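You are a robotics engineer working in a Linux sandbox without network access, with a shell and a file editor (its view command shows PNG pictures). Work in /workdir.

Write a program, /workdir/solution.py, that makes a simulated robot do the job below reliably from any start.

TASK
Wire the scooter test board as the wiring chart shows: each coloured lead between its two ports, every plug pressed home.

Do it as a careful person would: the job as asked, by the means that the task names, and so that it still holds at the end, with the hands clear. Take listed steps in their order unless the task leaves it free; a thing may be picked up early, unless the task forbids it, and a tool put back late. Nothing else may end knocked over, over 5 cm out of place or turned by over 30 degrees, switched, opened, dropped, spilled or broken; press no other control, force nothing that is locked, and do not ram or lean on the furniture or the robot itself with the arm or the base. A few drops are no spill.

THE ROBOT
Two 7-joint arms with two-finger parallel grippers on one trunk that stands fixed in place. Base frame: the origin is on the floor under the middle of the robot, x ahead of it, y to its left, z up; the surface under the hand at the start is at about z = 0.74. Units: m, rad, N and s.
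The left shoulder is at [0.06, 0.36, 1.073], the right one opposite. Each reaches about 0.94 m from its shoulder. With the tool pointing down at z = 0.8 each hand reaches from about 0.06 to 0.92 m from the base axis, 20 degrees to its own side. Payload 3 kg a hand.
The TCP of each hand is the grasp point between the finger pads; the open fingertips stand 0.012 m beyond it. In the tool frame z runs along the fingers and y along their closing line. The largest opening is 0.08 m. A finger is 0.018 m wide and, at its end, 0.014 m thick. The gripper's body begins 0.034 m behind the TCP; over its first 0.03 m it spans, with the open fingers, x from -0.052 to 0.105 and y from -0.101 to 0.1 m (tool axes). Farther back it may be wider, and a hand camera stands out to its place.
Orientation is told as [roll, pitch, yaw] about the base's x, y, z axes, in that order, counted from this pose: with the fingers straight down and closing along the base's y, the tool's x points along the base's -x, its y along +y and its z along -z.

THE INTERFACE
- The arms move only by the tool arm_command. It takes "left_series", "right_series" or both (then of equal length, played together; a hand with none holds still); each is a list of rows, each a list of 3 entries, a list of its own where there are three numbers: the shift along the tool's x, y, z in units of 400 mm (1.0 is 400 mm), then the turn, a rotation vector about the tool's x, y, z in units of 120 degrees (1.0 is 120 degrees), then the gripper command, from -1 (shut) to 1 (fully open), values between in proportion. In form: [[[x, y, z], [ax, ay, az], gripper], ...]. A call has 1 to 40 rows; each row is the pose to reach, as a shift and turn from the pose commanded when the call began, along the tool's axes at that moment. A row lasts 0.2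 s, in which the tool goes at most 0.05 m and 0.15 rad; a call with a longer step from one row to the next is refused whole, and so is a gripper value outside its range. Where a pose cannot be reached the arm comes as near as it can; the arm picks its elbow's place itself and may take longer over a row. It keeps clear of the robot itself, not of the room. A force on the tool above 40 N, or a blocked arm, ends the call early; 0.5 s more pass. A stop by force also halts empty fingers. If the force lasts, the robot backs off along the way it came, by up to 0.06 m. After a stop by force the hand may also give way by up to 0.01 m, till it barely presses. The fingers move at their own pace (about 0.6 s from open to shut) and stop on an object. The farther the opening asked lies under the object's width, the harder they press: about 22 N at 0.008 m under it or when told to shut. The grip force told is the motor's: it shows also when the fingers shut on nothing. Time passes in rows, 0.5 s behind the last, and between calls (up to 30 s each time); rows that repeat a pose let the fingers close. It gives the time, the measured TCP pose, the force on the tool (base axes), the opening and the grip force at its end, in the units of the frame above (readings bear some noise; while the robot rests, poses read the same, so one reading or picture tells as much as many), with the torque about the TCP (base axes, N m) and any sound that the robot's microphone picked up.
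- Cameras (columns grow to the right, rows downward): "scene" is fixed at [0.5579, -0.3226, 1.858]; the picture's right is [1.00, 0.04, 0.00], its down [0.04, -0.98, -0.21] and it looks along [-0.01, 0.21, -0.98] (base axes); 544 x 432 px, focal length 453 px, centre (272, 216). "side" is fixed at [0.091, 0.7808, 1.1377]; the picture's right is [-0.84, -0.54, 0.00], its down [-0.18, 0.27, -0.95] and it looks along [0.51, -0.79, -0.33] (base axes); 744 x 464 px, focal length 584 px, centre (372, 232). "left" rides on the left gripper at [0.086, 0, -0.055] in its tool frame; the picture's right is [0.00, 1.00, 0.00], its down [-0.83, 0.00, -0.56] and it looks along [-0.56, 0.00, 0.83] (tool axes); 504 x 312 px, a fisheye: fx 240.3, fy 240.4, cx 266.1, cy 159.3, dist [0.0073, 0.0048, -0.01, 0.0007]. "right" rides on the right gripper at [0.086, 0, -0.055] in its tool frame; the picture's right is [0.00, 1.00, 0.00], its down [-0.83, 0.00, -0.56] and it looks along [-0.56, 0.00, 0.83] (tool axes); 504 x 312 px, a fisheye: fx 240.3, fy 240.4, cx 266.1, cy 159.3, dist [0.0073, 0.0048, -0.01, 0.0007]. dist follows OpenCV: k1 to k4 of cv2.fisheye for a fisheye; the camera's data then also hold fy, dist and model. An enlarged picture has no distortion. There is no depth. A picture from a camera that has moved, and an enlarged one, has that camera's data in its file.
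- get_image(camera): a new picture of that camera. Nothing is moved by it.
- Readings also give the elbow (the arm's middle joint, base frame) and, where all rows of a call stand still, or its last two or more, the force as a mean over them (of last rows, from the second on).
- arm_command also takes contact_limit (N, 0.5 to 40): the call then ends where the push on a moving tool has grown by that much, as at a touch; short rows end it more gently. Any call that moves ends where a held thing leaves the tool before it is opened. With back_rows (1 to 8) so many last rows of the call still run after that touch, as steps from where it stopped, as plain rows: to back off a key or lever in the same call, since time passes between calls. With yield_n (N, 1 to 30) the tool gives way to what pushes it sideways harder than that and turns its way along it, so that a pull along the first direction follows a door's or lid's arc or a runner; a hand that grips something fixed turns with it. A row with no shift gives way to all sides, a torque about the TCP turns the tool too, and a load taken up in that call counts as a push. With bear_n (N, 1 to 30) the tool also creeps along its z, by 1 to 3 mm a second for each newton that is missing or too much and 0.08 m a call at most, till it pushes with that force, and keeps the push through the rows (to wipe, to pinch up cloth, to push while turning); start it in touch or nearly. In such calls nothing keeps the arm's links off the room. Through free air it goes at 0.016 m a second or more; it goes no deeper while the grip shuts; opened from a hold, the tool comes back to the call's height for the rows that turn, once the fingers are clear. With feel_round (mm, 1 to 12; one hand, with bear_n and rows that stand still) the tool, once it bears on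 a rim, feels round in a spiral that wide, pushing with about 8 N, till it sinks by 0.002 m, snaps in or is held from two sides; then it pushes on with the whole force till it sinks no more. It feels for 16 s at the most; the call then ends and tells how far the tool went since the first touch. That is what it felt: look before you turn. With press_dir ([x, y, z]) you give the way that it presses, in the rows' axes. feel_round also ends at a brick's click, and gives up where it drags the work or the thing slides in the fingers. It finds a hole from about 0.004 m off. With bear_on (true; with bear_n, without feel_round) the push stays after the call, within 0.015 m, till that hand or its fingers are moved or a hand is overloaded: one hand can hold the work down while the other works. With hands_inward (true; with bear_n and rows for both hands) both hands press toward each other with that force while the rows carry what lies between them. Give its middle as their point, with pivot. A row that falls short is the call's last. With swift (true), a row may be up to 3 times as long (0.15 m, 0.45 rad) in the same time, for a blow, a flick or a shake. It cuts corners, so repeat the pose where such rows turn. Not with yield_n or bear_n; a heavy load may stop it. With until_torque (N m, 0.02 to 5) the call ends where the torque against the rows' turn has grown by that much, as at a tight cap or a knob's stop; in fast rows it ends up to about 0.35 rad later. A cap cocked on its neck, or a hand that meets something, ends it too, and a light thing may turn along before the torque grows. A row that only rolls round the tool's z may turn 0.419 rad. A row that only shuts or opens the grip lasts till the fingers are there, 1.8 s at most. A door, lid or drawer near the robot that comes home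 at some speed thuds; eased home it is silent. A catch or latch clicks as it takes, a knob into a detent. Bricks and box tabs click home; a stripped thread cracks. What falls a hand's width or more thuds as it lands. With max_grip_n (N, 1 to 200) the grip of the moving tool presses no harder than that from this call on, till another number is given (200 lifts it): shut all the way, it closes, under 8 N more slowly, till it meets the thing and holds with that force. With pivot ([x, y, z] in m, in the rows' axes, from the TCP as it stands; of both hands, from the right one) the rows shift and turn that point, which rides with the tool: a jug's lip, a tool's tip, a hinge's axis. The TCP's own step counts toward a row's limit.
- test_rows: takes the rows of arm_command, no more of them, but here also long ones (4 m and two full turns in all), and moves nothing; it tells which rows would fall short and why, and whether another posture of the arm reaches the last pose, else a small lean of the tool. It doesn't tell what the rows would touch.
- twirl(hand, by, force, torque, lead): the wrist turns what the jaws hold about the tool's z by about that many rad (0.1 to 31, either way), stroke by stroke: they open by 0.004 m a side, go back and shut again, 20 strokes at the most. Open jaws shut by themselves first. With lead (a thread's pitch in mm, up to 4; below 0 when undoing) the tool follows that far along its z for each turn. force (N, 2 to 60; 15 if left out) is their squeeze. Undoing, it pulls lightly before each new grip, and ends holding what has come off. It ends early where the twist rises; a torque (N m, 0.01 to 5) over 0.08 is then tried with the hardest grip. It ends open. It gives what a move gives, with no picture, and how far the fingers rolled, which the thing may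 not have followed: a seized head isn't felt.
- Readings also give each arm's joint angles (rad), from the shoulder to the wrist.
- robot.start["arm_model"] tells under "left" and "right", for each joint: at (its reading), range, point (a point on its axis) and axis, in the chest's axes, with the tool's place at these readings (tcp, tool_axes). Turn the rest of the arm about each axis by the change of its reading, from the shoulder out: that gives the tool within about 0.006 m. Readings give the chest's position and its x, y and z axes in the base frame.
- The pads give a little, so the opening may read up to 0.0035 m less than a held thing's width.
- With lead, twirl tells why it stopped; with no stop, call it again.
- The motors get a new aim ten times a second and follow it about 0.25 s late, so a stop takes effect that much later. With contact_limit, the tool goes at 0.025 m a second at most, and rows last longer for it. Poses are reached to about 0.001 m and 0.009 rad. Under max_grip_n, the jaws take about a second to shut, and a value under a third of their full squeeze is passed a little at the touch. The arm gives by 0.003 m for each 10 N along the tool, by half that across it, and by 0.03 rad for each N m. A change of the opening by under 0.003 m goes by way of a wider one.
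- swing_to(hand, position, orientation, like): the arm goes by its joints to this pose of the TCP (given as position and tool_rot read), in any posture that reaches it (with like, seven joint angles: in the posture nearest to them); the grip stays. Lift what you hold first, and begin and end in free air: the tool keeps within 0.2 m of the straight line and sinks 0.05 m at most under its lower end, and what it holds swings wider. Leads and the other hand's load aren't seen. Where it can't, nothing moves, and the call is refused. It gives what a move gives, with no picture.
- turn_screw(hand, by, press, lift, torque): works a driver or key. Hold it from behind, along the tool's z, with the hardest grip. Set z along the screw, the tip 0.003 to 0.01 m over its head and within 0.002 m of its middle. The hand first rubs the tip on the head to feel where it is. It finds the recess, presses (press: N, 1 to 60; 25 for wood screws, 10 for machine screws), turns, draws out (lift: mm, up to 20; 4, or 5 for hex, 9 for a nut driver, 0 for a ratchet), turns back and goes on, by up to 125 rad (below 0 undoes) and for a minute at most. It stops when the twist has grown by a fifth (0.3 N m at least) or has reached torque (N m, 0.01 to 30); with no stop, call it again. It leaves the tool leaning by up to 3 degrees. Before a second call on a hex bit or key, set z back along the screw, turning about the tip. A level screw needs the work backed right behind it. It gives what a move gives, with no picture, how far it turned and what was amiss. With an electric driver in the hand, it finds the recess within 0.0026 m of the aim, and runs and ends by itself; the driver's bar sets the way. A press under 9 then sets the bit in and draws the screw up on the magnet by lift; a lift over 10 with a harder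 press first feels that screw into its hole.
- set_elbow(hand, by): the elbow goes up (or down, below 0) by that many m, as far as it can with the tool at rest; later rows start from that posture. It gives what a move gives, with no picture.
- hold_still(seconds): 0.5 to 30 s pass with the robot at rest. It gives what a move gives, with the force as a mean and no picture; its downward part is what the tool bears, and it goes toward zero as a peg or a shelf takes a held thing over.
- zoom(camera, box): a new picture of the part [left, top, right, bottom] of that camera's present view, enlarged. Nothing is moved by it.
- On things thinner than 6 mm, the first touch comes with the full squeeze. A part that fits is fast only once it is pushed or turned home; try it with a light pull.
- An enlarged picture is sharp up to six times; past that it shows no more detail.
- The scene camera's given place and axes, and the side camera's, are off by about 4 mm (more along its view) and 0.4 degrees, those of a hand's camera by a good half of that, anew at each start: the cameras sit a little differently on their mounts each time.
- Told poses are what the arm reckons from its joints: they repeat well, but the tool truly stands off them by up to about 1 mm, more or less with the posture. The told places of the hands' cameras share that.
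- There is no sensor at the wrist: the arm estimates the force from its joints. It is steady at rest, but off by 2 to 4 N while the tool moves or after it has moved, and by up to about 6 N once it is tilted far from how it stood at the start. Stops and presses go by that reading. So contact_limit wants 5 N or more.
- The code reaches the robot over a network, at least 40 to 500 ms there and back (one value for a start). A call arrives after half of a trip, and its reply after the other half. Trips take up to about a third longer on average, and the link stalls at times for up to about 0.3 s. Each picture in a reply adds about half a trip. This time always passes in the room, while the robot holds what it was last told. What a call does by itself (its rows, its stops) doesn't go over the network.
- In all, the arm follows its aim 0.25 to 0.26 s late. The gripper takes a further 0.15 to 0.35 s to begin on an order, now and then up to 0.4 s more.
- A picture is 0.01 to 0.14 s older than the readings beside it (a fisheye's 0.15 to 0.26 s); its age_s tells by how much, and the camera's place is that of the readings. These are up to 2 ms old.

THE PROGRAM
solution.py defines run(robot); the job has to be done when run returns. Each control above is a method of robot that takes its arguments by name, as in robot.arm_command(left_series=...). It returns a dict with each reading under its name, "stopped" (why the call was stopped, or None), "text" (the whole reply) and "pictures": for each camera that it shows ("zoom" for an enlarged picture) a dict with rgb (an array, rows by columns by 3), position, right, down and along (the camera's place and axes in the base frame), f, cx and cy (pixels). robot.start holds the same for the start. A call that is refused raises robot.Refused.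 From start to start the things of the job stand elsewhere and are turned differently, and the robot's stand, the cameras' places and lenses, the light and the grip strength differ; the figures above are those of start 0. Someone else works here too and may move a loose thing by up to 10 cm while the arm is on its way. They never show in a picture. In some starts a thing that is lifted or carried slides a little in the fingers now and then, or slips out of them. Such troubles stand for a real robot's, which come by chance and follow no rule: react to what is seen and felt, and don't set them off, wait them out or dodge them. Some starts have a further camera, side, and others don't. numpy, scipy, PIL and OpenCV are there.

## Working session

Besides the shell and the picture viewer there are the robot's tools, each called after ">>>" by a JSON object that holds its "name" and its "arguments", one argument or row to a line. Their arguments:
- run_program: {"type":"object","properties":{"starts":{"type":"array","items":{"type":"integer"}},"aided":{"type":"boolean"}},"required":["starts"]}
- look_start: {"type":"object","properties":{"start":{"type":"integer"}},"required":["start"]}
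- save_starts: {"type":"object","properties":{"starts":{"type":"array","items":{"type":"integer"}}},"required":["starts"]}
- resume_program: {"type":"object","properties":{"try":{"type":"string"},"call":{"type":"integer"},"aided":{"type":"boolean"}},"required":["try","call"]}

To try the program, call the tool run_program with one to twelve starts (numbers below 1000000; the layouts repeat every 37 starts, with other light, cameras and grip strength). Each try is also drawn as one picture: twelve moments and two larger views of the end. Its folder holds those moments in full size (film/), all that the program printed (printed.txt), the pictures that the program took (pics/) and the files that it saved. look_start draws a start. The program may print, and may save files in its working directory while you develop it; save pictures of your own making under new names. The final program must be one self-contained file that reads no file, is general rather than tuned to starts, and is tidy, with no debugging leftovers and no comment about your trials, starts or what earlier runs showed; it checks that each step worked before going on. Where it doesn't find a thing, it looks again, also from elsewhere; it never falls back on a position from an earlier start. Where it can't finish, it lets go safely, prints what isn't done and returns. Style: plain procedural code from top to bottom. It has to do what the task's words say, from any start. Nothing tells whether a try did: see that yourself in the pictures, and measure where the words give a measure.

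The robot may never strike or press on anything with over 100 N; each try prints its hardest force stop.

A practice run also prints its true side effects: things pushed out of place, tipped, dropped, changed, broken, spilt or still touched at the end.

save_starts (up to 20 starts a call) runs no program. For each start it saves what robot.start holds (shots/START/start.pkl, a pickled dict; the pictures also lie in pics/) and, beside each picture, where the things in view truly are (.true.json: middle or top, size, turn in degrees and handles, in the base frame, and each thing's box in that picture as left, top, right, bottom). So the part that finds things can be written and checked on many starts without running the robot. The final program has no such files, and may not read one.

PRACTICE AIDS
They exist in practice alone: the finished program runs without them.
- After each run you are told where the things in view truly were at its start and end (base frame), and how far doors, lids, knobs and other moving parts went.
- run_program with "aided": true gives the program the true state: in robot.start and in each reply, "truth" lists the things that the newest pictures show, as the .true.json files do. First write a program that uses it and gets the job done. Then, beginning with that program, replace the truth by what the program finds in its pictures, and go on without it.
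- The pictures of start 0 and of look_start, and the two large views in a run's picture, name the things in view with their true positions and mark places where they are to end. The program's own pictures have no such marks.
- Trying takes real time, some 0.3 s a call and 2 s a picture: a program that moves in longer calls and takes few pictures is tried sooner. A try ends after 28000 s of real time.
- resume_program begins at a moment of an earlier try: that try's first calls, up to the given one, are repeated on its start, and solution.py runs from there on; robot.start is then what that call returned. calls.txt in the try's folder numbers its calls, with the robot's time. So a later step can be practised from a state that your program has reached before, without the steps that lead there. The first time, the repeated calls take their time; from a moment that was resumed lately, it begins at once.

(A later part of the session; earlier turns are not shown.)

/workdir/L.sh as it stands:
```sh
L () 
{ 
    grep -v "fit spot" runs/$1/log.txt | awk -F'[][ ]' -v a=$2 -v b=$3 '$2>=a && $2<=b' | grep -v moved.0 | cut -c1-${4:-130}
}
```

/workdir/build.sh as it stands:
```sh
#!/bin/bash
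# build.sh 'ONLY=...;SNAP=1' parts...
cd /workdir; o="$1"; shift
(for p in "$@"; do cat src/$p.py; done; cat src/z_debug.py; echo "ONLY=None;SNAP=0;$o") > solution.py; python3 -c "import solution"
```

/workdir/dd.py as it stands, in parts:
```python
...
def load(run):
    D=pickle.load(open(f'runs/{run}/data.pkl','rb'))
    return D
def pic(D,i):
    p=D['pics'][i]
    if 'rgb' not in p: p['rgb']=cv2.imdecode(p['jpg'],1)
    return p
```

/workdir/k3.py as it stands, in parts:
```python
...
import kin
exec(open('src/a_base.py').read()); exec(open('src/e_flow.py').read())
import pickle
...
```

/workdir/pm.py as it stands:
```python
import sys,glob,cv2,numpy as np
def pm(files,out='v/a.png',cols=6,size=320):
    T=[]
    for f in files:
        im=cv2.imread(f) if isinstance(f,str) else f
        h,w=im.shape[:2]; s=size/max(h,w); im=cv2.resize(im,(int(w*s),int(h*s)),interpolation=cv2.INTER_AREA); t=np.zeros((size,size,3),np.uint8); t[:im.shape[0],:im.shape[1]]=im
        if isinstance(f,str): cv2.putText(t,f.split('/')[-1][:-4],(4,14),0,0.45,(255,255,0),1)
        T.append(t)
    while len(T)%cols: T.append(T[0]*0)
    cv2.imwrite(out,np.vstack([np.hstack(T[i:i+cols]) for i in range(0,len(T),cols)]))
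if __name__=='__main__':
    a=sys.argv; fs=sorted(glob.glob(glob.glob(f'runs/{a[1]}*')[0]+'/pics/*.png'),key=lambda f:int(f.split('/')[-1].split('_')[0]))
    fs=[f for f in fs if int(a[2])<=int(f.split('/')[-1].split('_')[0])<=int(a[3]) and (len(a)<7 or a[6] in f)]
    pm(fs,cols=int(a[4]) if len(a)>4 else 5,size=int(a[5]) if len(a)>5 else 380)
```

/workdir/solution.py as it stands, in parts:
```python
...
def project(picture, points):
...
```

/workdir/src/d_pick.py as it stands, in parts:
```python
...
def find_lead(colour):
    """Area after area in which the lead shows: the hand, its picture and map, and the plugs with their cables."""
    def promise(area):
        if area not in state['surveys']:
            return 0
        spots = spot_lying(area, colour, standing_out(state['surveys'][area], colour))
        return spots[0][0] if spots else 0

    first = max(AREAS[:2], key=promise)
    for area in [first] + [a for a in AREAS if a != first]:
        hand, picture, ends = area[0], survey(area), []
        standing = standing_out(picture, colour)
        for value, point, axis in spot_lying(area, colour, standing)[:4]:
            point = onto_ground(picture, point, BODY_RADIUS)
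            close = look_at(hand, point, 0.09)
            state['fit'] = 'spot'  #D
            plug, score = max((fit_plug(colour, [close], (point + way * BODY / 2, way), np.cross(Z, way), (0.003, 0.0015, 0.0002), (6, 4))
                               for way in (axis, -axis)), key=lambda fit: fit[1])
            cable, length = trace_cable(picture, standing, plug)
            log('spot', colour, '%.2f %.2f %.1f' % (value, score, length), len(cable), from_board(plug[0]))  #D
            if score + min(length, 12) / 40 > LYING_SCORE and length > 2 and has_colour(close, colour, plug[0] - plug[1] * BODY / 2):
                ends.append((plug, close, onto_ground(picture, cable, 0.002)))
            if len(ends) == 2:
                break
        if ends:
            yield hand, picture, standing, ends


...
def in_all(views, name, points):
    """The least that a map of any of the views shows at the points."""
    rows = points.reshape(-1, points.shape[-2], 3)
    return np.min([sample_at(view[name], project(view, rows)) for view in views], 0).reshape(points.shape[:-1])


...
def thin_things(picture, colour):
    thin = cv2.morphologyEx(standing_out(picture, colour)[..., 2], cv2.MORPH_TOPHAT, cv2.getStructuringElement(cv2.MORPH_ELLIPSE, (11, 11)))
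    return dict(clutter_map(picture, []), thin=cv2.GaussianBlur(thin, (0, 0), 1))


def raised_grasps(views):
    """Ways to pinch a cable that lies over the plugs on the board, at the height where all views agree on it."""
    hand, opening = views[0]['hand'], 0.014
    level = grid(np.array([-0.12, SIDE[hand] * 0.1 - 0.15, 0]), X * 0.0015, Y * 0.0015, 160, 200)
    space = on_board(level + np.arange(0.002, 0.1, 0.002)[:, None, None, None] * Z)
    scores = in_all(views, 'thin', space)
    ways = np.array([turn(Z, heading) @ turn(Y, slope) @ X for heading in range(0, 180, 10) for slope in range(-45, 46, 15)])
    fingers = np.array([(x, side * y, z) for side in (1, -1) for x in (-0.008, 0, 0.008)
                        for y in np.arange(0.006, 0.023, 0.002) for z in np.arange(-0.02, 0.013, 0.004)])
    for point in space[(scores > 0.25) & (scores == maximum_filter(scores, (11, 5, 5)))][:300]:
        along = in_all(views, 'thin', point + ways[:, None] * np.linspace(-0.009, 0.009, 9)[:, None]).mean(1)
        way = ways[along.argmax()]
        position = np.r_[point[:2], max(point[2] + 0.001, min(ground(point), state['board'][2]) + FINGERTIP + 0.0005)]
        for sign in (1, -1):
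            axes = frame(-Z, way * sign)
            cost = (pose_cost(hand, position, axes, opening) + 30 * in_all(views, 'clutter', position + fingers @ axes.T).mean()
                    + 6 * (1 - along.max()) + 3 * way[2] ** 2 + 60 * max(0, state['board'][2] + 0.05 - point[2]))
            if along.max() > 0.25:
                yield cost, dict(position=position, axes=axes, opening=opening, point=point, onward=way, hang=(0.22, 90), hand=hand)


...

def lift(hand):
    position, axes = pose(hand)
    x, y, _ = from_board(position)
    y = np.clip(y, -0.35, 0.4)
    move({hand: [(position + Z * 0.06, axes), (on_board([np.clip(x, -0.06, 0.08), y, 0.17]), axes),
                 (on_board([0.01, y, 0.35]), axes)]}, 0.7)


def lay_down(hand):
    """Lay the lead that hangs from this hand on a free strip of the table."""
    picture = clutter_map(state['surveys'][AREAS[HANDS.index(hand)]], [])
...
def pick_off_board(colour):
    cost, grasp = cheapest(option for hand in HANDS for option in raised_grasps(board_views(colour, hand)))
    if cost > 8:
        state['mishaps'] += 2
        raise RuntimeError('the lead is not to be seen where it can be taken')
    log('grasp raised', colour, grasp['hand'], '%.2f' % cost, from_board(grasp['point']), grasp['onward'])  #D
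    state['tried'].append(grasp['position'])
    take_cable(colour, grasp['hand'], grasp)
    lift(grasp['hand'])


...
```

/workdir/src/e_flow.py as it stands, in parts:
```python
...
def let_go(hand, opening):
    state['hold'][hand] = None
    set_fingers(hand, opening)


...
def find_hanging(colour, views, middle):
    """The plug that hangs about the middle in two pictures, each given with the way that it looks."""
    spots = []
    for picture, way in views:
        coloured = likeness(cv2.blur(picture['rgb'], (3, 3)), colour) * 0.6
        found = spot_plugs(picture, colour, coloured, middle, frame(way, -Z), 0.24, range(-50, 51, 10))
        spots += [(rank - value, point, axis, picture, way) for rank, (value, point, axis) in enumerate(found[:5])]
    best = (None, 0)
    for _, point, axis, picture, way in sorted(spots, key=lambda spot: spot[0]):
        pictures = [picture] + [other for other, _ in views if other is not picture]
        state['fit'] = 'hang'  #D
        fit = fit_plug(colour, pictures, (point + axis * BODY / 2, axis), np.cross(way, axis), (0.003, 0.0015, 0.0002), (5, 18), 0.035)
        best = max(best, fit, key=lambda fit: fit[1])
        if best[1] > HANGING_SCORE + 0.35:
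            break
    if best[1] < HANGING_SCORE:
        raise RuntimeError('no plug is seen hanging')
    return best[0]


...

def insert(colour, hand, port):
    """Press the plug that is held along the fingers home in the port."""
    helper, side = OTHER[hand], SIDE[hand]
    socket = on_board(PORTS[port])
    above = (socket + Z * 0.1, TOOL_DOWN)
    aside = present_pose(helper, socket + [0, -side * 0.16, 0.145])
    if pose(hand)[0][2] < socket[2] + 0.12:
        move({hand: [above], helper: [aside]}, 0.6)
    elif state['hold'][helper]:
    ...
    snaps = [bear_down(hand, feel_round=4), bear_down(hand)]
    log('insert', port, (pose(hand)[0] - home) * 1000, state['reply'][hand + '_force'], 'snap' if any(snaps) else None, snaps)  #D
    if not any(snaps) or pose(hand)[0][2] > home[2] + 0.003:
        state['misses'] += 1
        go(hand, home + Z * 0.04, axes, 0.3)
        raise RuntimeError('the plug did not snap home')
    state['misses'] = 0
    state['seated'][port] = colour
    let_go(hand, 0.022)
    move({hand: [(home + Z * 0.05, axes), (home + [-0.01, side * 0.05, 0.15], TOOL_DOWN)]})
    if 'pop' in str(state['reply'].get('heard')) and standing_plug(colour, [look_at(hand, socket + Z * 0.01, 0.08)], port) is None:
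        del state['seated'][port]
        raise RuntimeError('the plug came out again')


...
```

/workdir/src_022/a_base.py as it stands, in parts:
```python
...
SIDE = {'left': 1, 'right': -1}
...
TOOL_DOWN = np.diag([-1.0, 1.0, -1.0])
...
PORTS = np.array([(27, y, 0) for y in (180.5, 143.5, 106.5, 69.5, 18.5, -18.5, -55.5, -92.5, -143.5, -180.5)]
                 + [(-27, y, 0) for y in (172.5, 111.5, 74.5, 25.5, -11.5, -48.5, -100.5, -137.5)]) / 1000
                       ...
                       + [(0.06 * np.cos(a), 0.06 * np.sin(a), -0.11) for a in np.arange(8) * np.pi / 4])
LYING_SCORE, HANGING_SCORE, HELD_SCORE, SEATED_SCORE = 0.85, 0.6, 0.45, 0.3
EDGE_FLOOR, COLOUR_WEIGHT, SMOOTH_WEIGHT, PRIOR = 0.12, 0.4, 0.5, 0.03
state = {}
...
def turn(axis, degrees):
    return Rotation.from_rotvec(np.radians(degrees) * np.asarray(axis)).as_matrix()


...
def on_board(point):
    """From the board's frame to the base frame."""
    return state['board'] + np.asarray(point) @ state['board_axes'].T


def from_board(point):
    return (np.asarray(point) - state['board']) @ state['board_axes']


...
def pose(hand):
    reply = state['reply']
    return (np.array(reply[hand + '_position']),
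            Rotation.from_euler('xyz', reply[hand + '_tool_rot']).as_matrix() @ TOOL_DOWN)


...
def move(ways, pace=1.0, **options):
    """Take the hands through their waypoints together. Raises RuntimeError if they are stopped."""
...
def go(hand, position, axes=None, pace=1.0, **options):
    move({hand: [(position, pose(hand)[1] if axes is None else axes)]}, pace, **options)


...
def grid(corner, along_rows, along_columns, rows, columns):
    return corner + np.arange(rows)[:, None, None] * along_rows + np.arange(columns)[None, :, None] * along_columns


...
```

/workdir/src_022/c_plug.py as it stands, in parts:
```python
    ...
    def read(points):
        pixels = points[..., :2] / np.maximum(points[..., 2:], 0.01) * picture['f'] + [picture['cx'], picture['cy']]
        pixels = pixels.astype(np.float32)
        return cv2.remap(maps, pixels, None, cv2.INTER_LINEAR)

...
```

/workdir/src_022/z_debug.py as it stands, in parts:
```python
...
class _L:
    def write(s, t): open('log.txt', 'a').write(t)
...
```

```bash
cd /workdir; python3 - <<'EOF'
def sub(f,a,b):
    s=open('src/'+f).read(); assert s.count(a)==1,(f,a,s.count(a)); open('src/'+f,'w').write(s.replace(a,b))
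sub('a_base.py',"= 0.85, 0.6, 0.45, 0.3","= 0.85, 0.73, 0.45, 0.3")
sub('e_flow.py',"HANGING_SCORE + 0.35","HANGING_SCORE + 0.22")
sub('e_flow.py',"range(-50, 51, 10)","range(-60, 61, 10)")
sub('e_flow.py',"""def insert(colour, hand, port):""",'''def leave_standing(hand):
    """Let go of a plug in its port. Its cable bends away from the robot, so the fingers slip off it the other way."""
    position, axes = pose(hand)
    let_go(hand, 0.022)
    move({hand: [(position + [-0.026, 0, 0.036], axes), (position + [-0.026, 0, 0.065], axes),
                 (position + [-0.02, SIDE[hand] * 0.05, 0.15], TOOL_DOWN)]}, 0.6)


def insert(colour, hand, port):''')
sub('e_flow.py',"""    let_go(hand, 0.022)
    move({hand: [(home + Z * 0.05, axes), (home + [-0.01, side * 0.05, 0.15], TOOL_DOWN)]})
""","""    leave_standing(hand)
""")
sub('e_flow.py',"""    let_go(hand, 0.022)
    go(hand, on_board(PORTS[port]) + Z * 0.2, TOOL_DOWN, 0.7)
""","""    leave_standing(hand)
""")
sub('d_pick.py','''def lift(hand):
    position, axes = pose(hand)
    x, y, _ = from_board(position)
    y = np.clip(y, -0.35, 0.4)
    move({hand: [(position + Z * 0.06, axes), (on_board([np.clip(x, -0.06, 0.08), y, 0.17]), axes),
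                 (on_board([0.01, y, 0.35]), axes)]}, 0.7)
''','''def lift(hand):
    """Raise the lead until it hangs free; where there is room the hand tips, so that a pinched cable gets no kink."""
    position, axes = pose(hand)
    x, y, _ = from_board(position)
    y = np.clip(y, -0.35, 0.4)
    trails_to_robot = axes[0, 0] * state['hang'][hand][1] > 45
    tipped = turn(Y, -50) @ axes if state['hold'][hand] == 'cable' and trails_to_robot else axes
    move({hand: [(position + Z * 0.06, axes), (on_board([np.clip(x, -0.06, 0.08), y, 0.17]), tipped),
                 (on_board([0.01, y, 0.35]), tipped)]}, 0.7)
''')
EOF
grep -h "grasp raised" runs/022_*/log.txt | cut -c1-130 | head -40
```

```text
[409 758s 1185r] grasp raised white left 5.05 [-0.1095 -0.0065  0.05  ] [0.     0.9659 0.2588]
[458 844s 1283r] grasp raised white right 6.21 [-0.0045  0.0425  0.008 ] [0. 1. 0.]
[647 1198s 1888r] grasp raised white right 4.55 [-0.108  -0.0325  0.06  ] [0. 1. 0.]
[705 1303s 1997r] grasp raised white right 6.53 [-0.108 -0.034  0.06 ] [0. 1. 0.]
[881 1634s 2452r] grasp raised red right 3.48 [-0.09    0.0455  0.034 ] [-0.1736  0.9848  0.    ]
[1106 2063s 3132r] grasp raised white right 7.04 [-0.    -0.196  0.002] [0.9077 0.3304 0.2588]
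[1161 2154s 3262r] grasp raised white right 8.00 [-0.0945 -0.0055  0.034 ] [0.     0.9659 0.2588]
[1200 2224s 3336r] grasp raised white right 7.58 [-0.111  -0.0085  0.05  ] [0. 1. 0.]
[1253 2310s 3451r] grasp raised white right 8.65 [-0.108  -0.0355  0.06  ] [0. 1. 0.]
[1312 2408s 3574r] grasp raised white right 8.82 [-0.0015 -0.196   0.002 ] [0.9848 0.1736 0.    ]
[1349 2471s 3658r] grasp raised white right 9.92 [-0.111  -0.0085  0.05  ] [0.     0.9659 0.2588]
[1407 2567s 3786r] grasp raised white right 10.69 [ 0.0015 -0.196   0.002 ] [0.9848 0.1736 0.    ]
[1444 2630s 3875r] grasp raised white right 10.43 [-0.108  -0.0295  0.06  ] [0. 1. 0.]
[1501 2724s 4004r] grasp raised white right 11.67 [-0.111  -0.0085  0.048 ] [0. 1. 0.]
[1573 2849s 4172r] grasp raised white right 12.78 [-0.    -0.196  0.002] [0.9848 0.1736 0.    ]
[1611 2914s 4256r] grasp raised white right 10.29 [-0.0945 -0.007   0.034 ] [ 0.      0.9659 -0.2588]
[1668 3008s 4362r] grasp raised white right 12.61 [-0.108  -0.0265  0.06  ] [0. 1. 0.]
[1706 3074s 4428r] grasp raised white right 10.66 [-0.0945 -0.0265  0.036 ] [ 0.      0.9659 -0.2588]
[1762 3165s 4534r] grasp raised white left 6.71 [-0.0975  0.0805  0.04  ] [1. 0. 0.]
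[1816 3248s 4631r] grasp raised white right 14.23 [-0.1095 -0.001   0.052 ] [ 0.      0.7071 -0.7071]
[1850 3308s 4688r] grasp raised white right 11.63 [-0.0945 -0.0055  0.036 ] [ 0.      0.9659 -0.2588]
[1907 3405s 4794r] grasp raised white right 14.72 [-0.    -0.196  0.002] [0.9848 0.1736 0.    ]
[1944 3469s 4867r] grasp raised white right 11.41 [ 0.0525 -0.0325  0.002 ] [ 0.6964  0.1228 -0.7071]
[1997 3553s 4985r] grasp raised white right 13.58 [ 0.0525 -0.034   0.002 ] [ 0.6964  0.1228 -0.7071]
[219 334s 510r] grasp raised blue right 4.24 [ 0.0465 -0.073   0.04  ] [ 0.7399  0.6209 -0.2588]
[408 629s 1039r] grasp raised white left 4.50 [-0.051   0.1645  0.05  ] [1. 0. 0.]
[463 699s 1152r] grasp raised white left 4.43 [-0.12   0.148  0.012] [0.866 0.5   0.   ]
[905 1395s 2429r] grasp raised purple left 1.75 [-0.057   0.1015  0.052 ] [-0.866  0.5    0.   ]
[578 935s 1587r] grasp raised green right 4.34 [-0.015  -0.1105  0.03  ] [0.5567 0.6634 0.5   ]
[808 1289s 2172r] grasp raised purple right 3.99 [-0.0885 -0.0775  0.01  ] [-0.3304  0.9077  0.2588]
[226 386s 550r] grasp raised yellow left 4.46 [-0.0225  0.0355  0.018 ] [-0.342   0.9397  0.    ]
[427 738s 1119r] grasp raised black right 7.74 [ 0.0345 -0.07    0.004 ] [0.6428 0.766  0.    ]
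[622 1098s 1766r] grasp raised green right 4.50 [-0.015 -0.076  0.01 ] [-0.9848  0.1736  0.    ]
[241 405s 605r] grasp raised yellow left 4.59 [-0.033   0.1015  0.014 ] [1. 0. 0.]
[953 1572s 2589r] grasp raised red left 4.65 [-0.054   0.0925  0.014 ] [ 0.9513  0.1677 -0.2588]
[248 472s 672r] grasp raised blue right 2.44 [-0.0615 -0.0295  0.048 ] [-0.866  0.5    0.   ]
[477 898s 1379r] grasp raised white right 5.11 [-0.102  -0.0295  0.086 ] [-0.1677  0.9513 -0.2588]
[527 982s 1474r] grasp raised white left 5.40 [-0.1035  0.052   0.086 ] [ 0.     0.866 -0.5  ]
[578 1061s 1573r] grasp raised white right 5.02 [-0.0075 -0.0595  0.016 ] [1. 0. 0.]
[376 570s 972r] grasp raised white left 6.35 [-0.1065  0.016   0.058 ] [0. 1. 0.]
```

```bash
cd /workdir; ./build.sh "ONLY=None;SNAP=1;CAP=7000" a_base b_board c_plug d_pick e_flow; cat t_r.py; cat dd.py; grep -l "raised white" runs/022_*/log.txt; for s in 39 40 63 65; do grep -m1 "raised white" runs/022_start$s/log.txt | cut -c1-100; done
```

```text
from dd import *
import solution as S, time
D=load('021_start41'); S.state.update(D['state']); S.state['reply']=D['calls'][-1]
P=[pic(D,i) for i in (220,)]
t=time.time(); V=[S.thin_things(p,'blue') for p in P]; print(time.time()-t, V[0]['rgb'].shape)
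S.state['seated']=P[0]['seated']; S.state['tried']=[]
G=list(S.raised_grasps(V)); print(len(G), time.time()-t, S.cheapest(G))
import pickle,cv2,numpy as np,glob
np.set_printoptions(precision=4,suppress=True,linewidth=200)
def load(run):
    D=pickle.load(open(f'runs/{run}/data.pkl','rb'))
    return D
def pic(D,i):
    p=D['pics'][i]
    if 'rgb' not in p: p['rgb']=cv2.imdecode(p['jpg'],1)
    return p
runs/022_start39/log.txt
runs/022_start40/log.txt
runs/022_start63/log.txt
runs/022_start65/log.txt
[409 758s 1185r] grasp raised white left 5.05 [-0.1095 -0.0065  0.05  ] [0.     0.9659 0.2588]
[408 629s 1039r] grasp raised white left 4.50 [-0.051   0.1645  0.05  ] [1. 0. 0.]
[477 898s 1379r] grasp raised white right 5.11 [-0.102  -0.0295  0.086 ] [-0.1677  0.9513 -0.2588]
[376 570s 972r] grasp raised white left 6.35 [-0.1065  0.016   0.058 ] [0. 1. 0.]
```

```bash
cd /workdir; cat > t_wh.py <<'EOF'
from dd import *
import solution as S, time, sys
from pm import pm
ims=[]
for s,t in ((39,758),(40,629),(63,898),(65,570)):
    D=load(f'022_start{s}'); S.state.update(D['state']); S.state['reply']=D['calls'][-1]
    P=[pic(D,p['index']) for p in D['pics'] if p['tag']=='board' and t-70<p['time']<=t+1][-8:]
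    for p in (P[0],P[4]):
        v=S.thin_things(p,'white')
        ims+= [p['rgb'][...,::-1].copy(), cv2.cvtColor((v['thin']*255).clip(0,255).astype(np.uint8),cv2.COLOR_GRAY2BGR)]
pm(ims,cols=4,size=450)
EOF
OMP_NUM_THREADS=1 python3 t_wh.py
```

```text
(no output)
```

View /workdir/v/a.png

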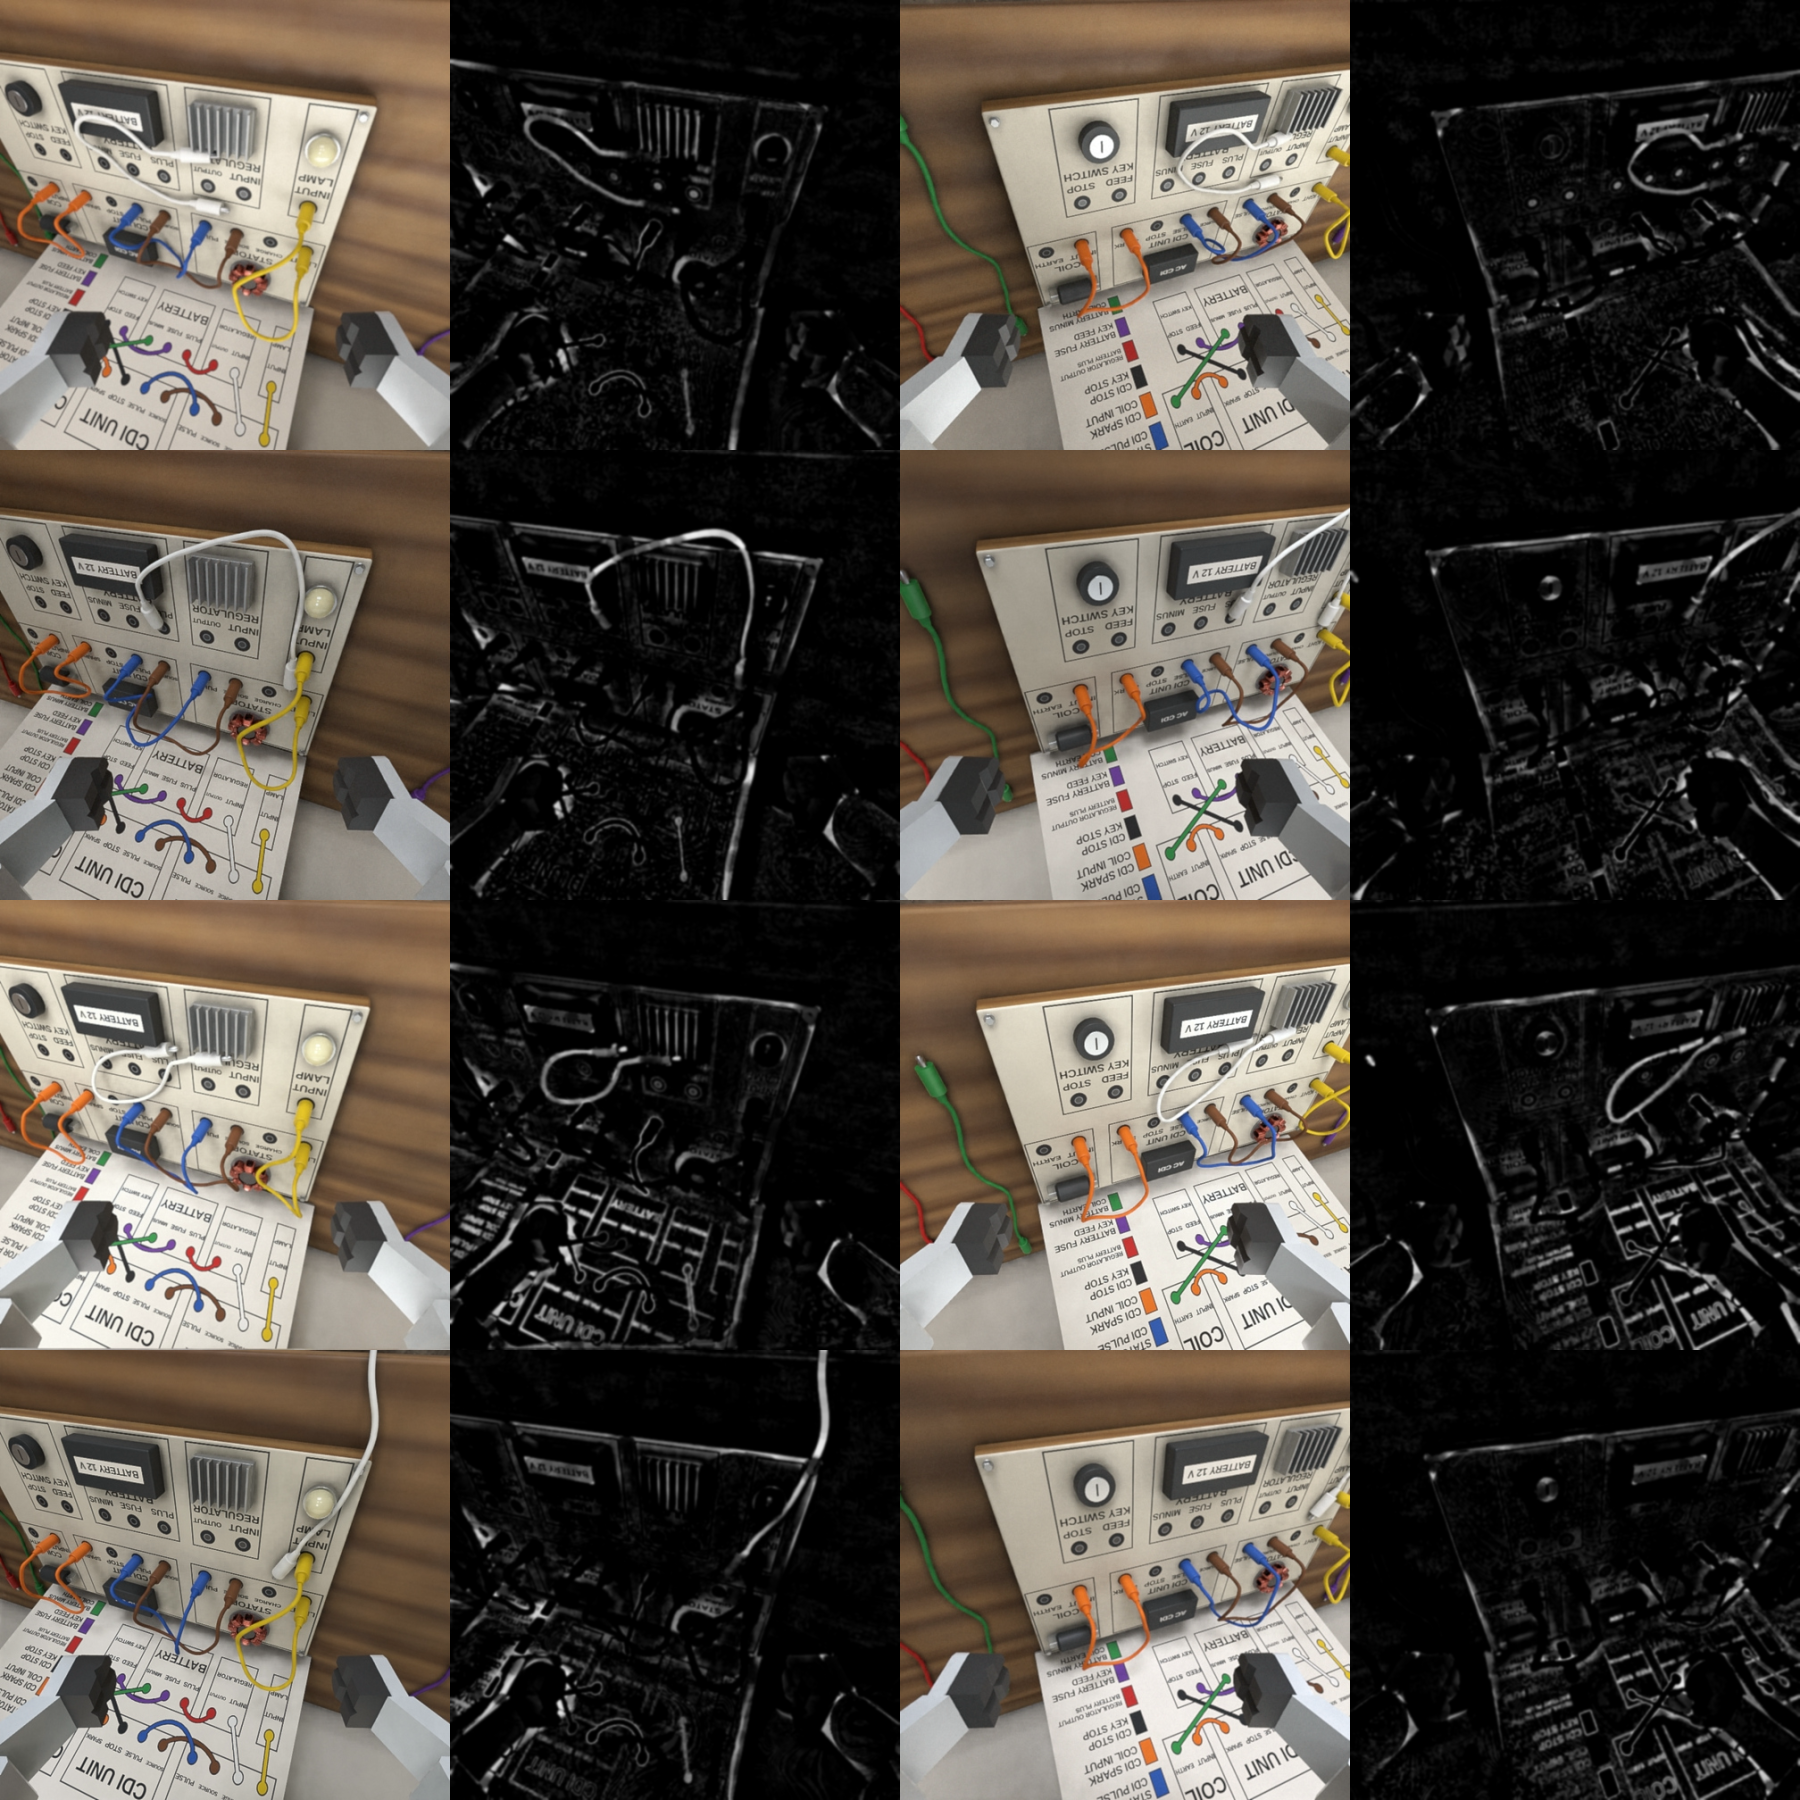

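```bash
cd /workdir; cat > t_wh.py <<'EOF'
from dd import *
import solution as S, time, sys
from pm import pm
ims=[]
for s,t,col in ((39,758,'white'),(40,629,'white'),(63,898,'white'),(65,570,'white'),(39,1634,'red'),(40,334,'blue')):
    D=load(f'022_start{s}'); S.state.update(D['state']); S.state['reply']=D['calls'][-1]
    P=[pic(D,p['index']) for p in D['pics'] if p['tag']=='board' and t-70<p['time']<=t+1][-8:]
    S.state['seated']=P[0]['seated']; S.state['tried']=[]
    G=[]
    for k in (0,4):
        V=[S.thin_things(p,col) for p in P[k:k+4]]
        for c,g in S.raised_grasps(V):
            a=S.in_all(V,'thin',g['point']+g['onward'][None,None]*np.linspace(-0.009,0.009,9)[:,None]).mean()
            if c<np.inf: G.append((c,a,g,k))
    G.sort(key=lambda x:x[0])
    print(s,col,'max',max(g[1] for g in G))
    seen=[]; im=[P[k]['rgb'][...,::-1].copy() for k in (0,4)]
    for c,a,g,k in G:
        if any(np.linalg.norm(g['point']-q)<0.008 for q in seen): continue
        seen.append(g['point']); n=len(seen)
        print('  ',n,'%.2f %.2f'%(c,a),np.round(S.from_board(g['point']),3),np.round(g['onward'],1),k)
        px=S.project(P[k],g['point']).astype(int); cv2.circle(im[k//4],tuple(px.tolist()),3,(255,0,255),-1); cv2.putText(im[k//4],str(n),tuple((px+4).tolist()),0,.5,(255,0,255),1)
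        if n==7: break
    ims+=im
pm(ims,cols=4,size=450)
EOF
OMP_NUM_THREADS=1 python3 t_wh.py
```

```text
39 white max 0.4041109
   1 5.04 0.30 [-0.109 -0.006  0.05 ] [0.  1.  0.3] 0
   2 5.49 0.31 [-0.109  0.003  0.048] [ 0.   1.  -0.3] 0
   3 5.50 0.34 [-0.111 -0.014  0.048] [0. 1. 0.] 4
   4 5.96 0.29 [-0.111 -0.04   0.046] [0. 1. 0.] 4
   5 6.32 0.26 [-0.108 -0.034  0.064] [ 0.1  0.7 -0.7] 4
   6 6.53 0.40 [-0.003  0.042  0.006] [0. 1. 0.] 0
   7 6.94 0.38 [-0.021 -0.019  0.002] [0.6 0.8 0. ] 4
40 white max 0.6384203
   1 4.51 0.27 [-0.051  0.164  0.05 ] [1. 0. 0.] 0
   2 4.73 0.64 [-0.118  0.15   0.01 ] [0.9 0.5 0. ] 0
   3 5.65 0.30 [-0.108 -0.022  0.062] [0. 1. 0.] 4
   4 6.24 0.30 [-0.109 -0.001  0.054] [-0.2  0.9 -0.5] 4
   5 6.25 0.36 [-0.108 -0.007  0.06 ] [-0.1  0.7 -0.7] 4
   6 6.42 0.40 [-0.063  0.16   0.01 ] [1. 0. 0.] 0
   7 7.13 0.32 [-0.11  -0.017  0.05 ] [0. 1. 0.] 4
63 white max 0.4752313
   1 5.09 0.27 [-0.102 -0.03   0.086] [-0.2  1.  -0.3] 4
   2 6.02 0.25 [-0.106 -0.034  0.06 ] [ 0.2  1.  -0.3] 4
   3 6.26 0.44 [-0.026 -0.054  0.008] [-0.9  0.5  0. ] 4
   4 6.28 0.25 [-0.105  0.051  0.088] [-0.1  0.7 -0.7] 0
   5 6.30 0.47 [-0.03   0.03   0.008] [-0.8  0.5  0.3] 0
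   6 6.40 0.43 [-0.01   0.018  0.006] [-0.7  0.6  0.3] 0
   7 6.65 0.35 [-0.015 -0.058  0.01 ] [-0.9  0.3 -0.3] 4
65 white max 0.4347905
   1 6.19 0.26 [-0.109  0.021  0.062] [0. 1. 0.] 0
   2 6.59 0.43 [-0.12   0.145  0.002] [0. 1. 0.] 0
   3 7.18 0.36 [-0.063  0.199  0.002] [1. 0. 0.] 0
   4 8.00 0.35 [-0.111  0.001  0.05 ] [0. 1. 0.] 0
   5 8.24 0.32 [-0.111  0.016  0.05 ] [0. 1. 0.] 0
   6 8.34 0.39 [-0.118  0.133  0.002] [ 0.   0.7 -0.7] 0
   7 8.63 0.31 [ 0.005 -0.198  0.002] [0.6 0.4 0.7] 4
39 red max 0.86173123
   1 3.40 0.86 [-0.09   0.045  0.034] [-0.2  1.   0. ] 4
   2 3.66 0.79 [-0.091  0.058  0.034] [-0.2  1.   0. ] 0
   3 4.54 0.69 [-0.047  0.142  0.006] [1.  0.2 0. ] 0
   4 4.70 0.68 [-0.058  0.139  0.008] [ 0.9  0.3 -0.3] 0
   5 4.84 0.66 [-0.067  0.136  0.008] [ 0.8  0.5 -0.3] 0
   6 4.91 0.74 [-0.088  0.035  0.034] [-0.2  1.   0. ] 4
   7 7.67 0.74 [-0.094  0.07   0.034] [-0.2  0.9 -0.5] 0
40 blue max 0.6879623
   1 4.22 0.69 [ 0.047 -0.073  0.04 ] [ 0.7  0.6 -0.3] 4
   2 5.29 0.55 [-0.007 -0.104  0.02 ] [0.9 0.2 0.5] 4
   3 5.52 0.57 [-0.003  0.008  0.004] [1.  0.  0.3] 4
   4 5.69 0.57 [-0.016 -0.106  0.014] [0.9 0.2 0.5] 4
   5 6.35 0.51 [-0.029 -0.106  0.012] [ 0.9  0.  -0.5] 4
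   6 8.64 0.39 [-0.012  0.006  0.004] [-0.7  0.2  0.7] 0
```

View /workdir/v/a.png

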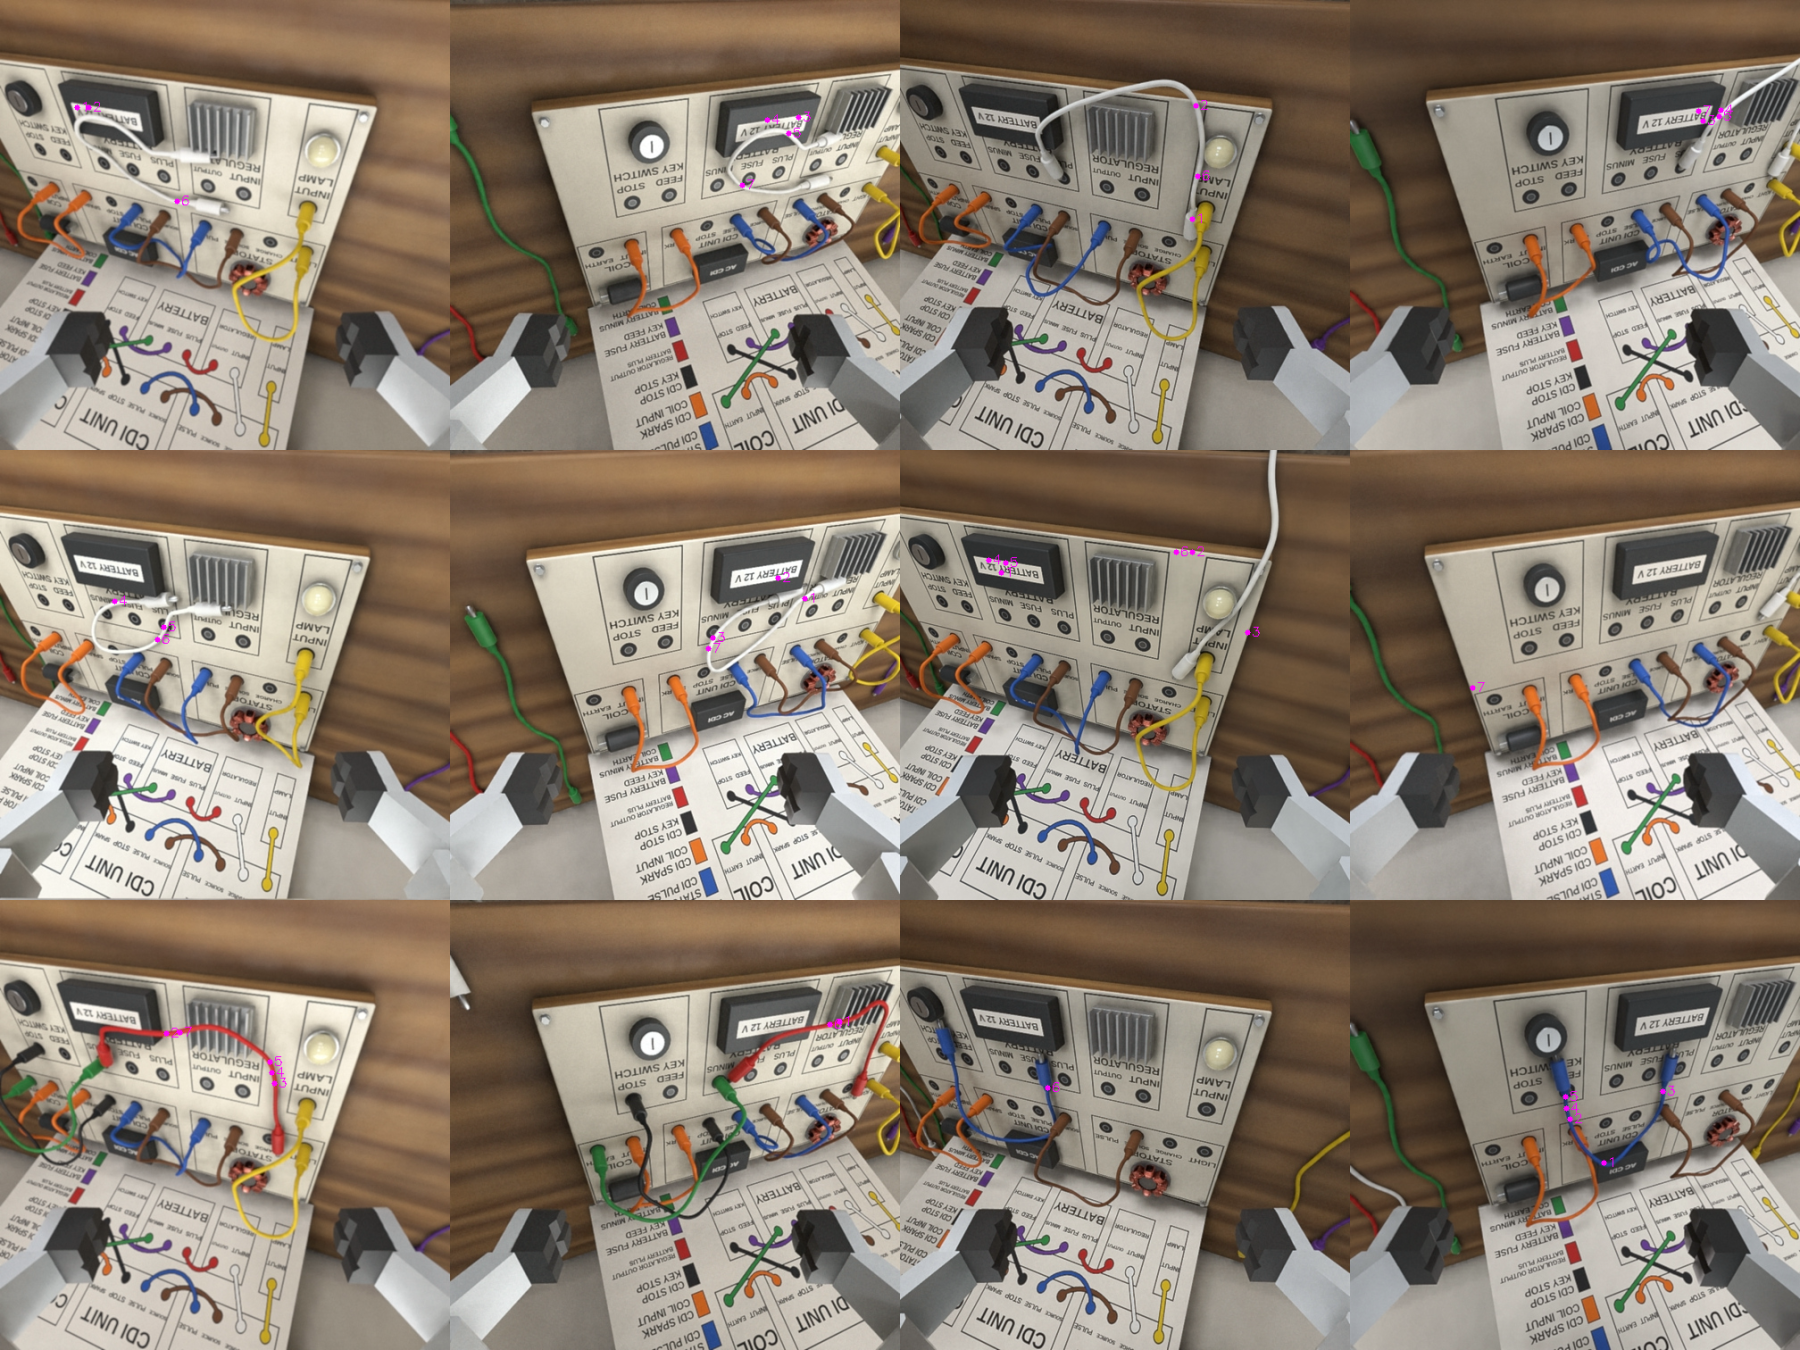

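```bash
cd /workdir; . L.sh; L 022_start39 458 480 150 | head -12; echo; L 022_start40 463 490 150 | head -12; echo; L 022_start63 578 600 150 | head -10
```

```text
[458 844s 1283r] swing [0.014, -0.735, 0.016, 2.702, 0.01, 1.175, 0.019]
[458 844s 1283r] grasp raised white right 6.21 [-0.0045  0.0425  0.008 ] [0. 1. 0.]
[460 848s 1288r] cable white 0.42 [ 0.0015 -0.     -0.    ]
[463 855s 1298r] down -0.0007 [-1.1, 0.5, 2.9]
[465 860s 1308r] step white {'left': None, 'right': 'cable'} [1, 11]
[475 880s 1344r]     None ['left hand out of reach, approached as far as the arm can: row 1'] ('left', [0.5093, 0.0811, 1.1191], [-1.4, 0.1, -0.3], 0.
[475 880s 1344r] elbow left [0.0979, 0.4099, 1.393]
[476 881s 1347r]     None ['left hand out of reach, approached as far as the arm can: row 1'] ('left', [0.5092, 0.081, 1.119], [-0.4, -0.6, -1.3], 0.0
[476 881s 1347r] elbow left [0.0841, 0.3731, 1.398]
[477 881s 1349r] fit hang white 0.51 [0.85 0.4 ] moved [ 18.8 -16.2  -0.8] 13 deg 
[477 881s 1350r] fit hang white 0.46 [0.59 0.39] moved [-1.8 -0.5  2.1] 8 deg 
[477 881s 1351r] fit hang white 0.48 [0.61 0.44] moved [-0.2  1.7  2.1] 9 deg 

[463 699s 1152r] grasp raised white left 4.43 [-0.12   0.148  0.012] [0.866 0.5   0.   ]
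[465 702s 1155r] cable white 0.40 [-0.  0.  0.]
[468 708s 1161r] down -0.0011 [0.5, 1.0, -0.2]
[470 712s 1169r] step white {'left': 'cable', 'right': None} [1, 11]
[484 732s 1212r] fit hang white 1.26 [1.34 1.33] moved [ 3.5 20.1  4.8] 11 deg 
[485 732s 1215r] fit hang2 white 1.35 [1.38 1.39] moved [-0.9 -0.8 -0.9] 0 deg 
[485 732s 1215r] hanging [0.0292 0.0193 0.1008] [ 0.1156  0.1561 -0.9809]
[488 739s 1225r] in hand right [0.0744 3.2239] 104.1 deg 0.0118
[488 739s 1225r] step white {'left': 'cable', 'right': 'cross'} [1, 11]
[489 742s 1233r]     stopped in row 12 (right hand): the held thing left the tool; the commanded pose is now the measured one [] ('left', [0.5956, 0.0
[489 742s 1233r] MISHAP white a move was stopped: stopped in row 12 (right hand): the held thing left the tool; the commanded pose is now the measured

[578 1061s 1573r] grasp raised white right 5.02 [-0.0075 -0.0595  0.016 ] [1. 0. 0.]
[580 1065s 1576r] cable white 0.53 [0. 0. 0.]
[583 1072s 1583r] down -0.0023 [-0.7, -0.1, -4.2]
[585 1077s 1589r] step white {'left': None, 'right': 'cable'} [1, 11]
[595 1093s 1616r] fit hang white 1.35 [1.4  1.38] moved [ 6.1 -9.8  0.4] 5 deg 
[596 1093s 1618r] fit hang2 white 1.41 [1.37 1.44] moved [ 0.3 -0.4  0.3] 0 deg 
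[596 1093s 1618r] hanging [-0.0034 -0.017   0.0298] [-0.266  -0.2905 -0.9191]
[600 1103s 1628r] in hand left [0.0549 4.0867] 104.0 deg 0.0116
[600 1103s 1628r] step white {'left': 'cross', 'right': 'cable'} [1, 11]
```

```bash
cd /workdir; python3 - <<'EOF'
def sub(f,a,b):
    s=open('src/'+f).read(); assert s.count(a)==1,(f,a,s.count(a)); open('src/'+f,'w').write(s.replace(a,b))
sub('d_pick.py',"""    level = grid(np.array([-0.12, SIDE[hand] * 0.1 - 0.15, 0]), X * 0.0015, Y * 0.0015, 160, 200)""",
"""    level = grid(np.array([-0.114, SIDE[hand] * 0.075 - 0.12, 0]), X * 0.0015, Y * 0.0015, 153, 161)""")
sub('d_pick.py',"(scores > 0.25)","(scores > 0.33)")
sub('d_pick.py',"if along.max() > 0.25:","if along.max() > 0.37:")
sub('d_pick.py',"""    if cost > 8:
        state['mishaps'] += 2""","""    if cost > 12:
        state['mishaps'] += 2""")
EOF
./build.sh "ONLY=None;SNAP=1;CAP=6000" a_base b_board c_plug d_pick e_flow; OMP_NUM_THREADS=1 python3 t_wh.py 2>&1 | awk '/max/||/^   [12] /'
```

```text
39 white max 0.40320313
   1 6.54 0.40 [-0.003  0.042  0.006] [0. 1. 0.] 0
   2 6.92 0.38 [-0.012 -0.002  0.002] [0.3 0.9 0. ] 4
    print(s,col,'max',max(g[1] for g in G))
ValueError: max() iterable argument is empty
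```

```bash
cd /workdir; python3 - <<'EOF'
def sub(f,a,b):
    s=open('src/'+f).read(); assert s.count(a)==1,(f,a,s.count(a)); open('src/'+f,'w').write(s.replace(a,b))
sub('d_pick.py',"""    level = grid(np.array([-0.114, SIDE[hand] * 0.075 - 0.12, 0]), X * 0.0015, Y * 0.0015, 153, 161)""",
"""    level = grid(np.array([-0.12, SIDE[hand] * 0.1 - 0.15, 0]), X * 0.0015, Y * 0.0015, 160, 200)""")
sub('d_pick.py',"(scores > 0.33)","(scores > 0.3)")
EOF
./build.sh "ONLY=None;SNAP=1;CAP=6000" a_base b_board c_plug d_pick e_flow; OMP_NUM_THREADS=1 python3 t_wh.py 2>&1 | awk '/max/||/^   [12] /'
```

```text
39 white max 0.4041109
   1 6.53 0.40 [-0.003  0.042  0.006] [0. 1. 0.] 0
   2 6.94 0.38 [-0.021 -0.019  0.002] [0.6 0.8 0. ] 4
40 white max 0.6384203
   1 4.73 0.64 [-0.118  0.15   0.01 ] [0.9 0.5 0. ] 0
   2 6.42 0.40 [-0.063  0.16   0.01 ] [1. 0. 0.] 0
63 white max 0.4752313
   1 6.26 0.44 [-0.026 -0.054  0.008] [-0.9  0.5  0. ] 4
   2 6.30 0.47 [-0.03   0.03   0.008] [-0.8  0.5  0.3] 0
65 white max 0.4347905
   1 6.59 0.43 [-0.12   0.145  0.002] [0. 1. 0.] 0
   2 8.34 0.39 [-0.118  0.133  0.002] [ 0.   0.7 -0.7] 0
39 red max 0.86173123
   1 3.40 0.86 [-0.09   0.045  0.034] [-0.2  1.   0. ] 4
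   2 3.66 0.79 [-0.091  0.058  0.034] [-0.2  1.   0. ] 0
40 blue max 0.6879623
   1 4.22 0.69 [ 0.047 -0.073  0.04 ] [ 0.7  0.6 -0.3] 4
   2 5.29 0.55 [-0.007 -0.104  0.02 ] [0.9 0.2 0.5] 4
```

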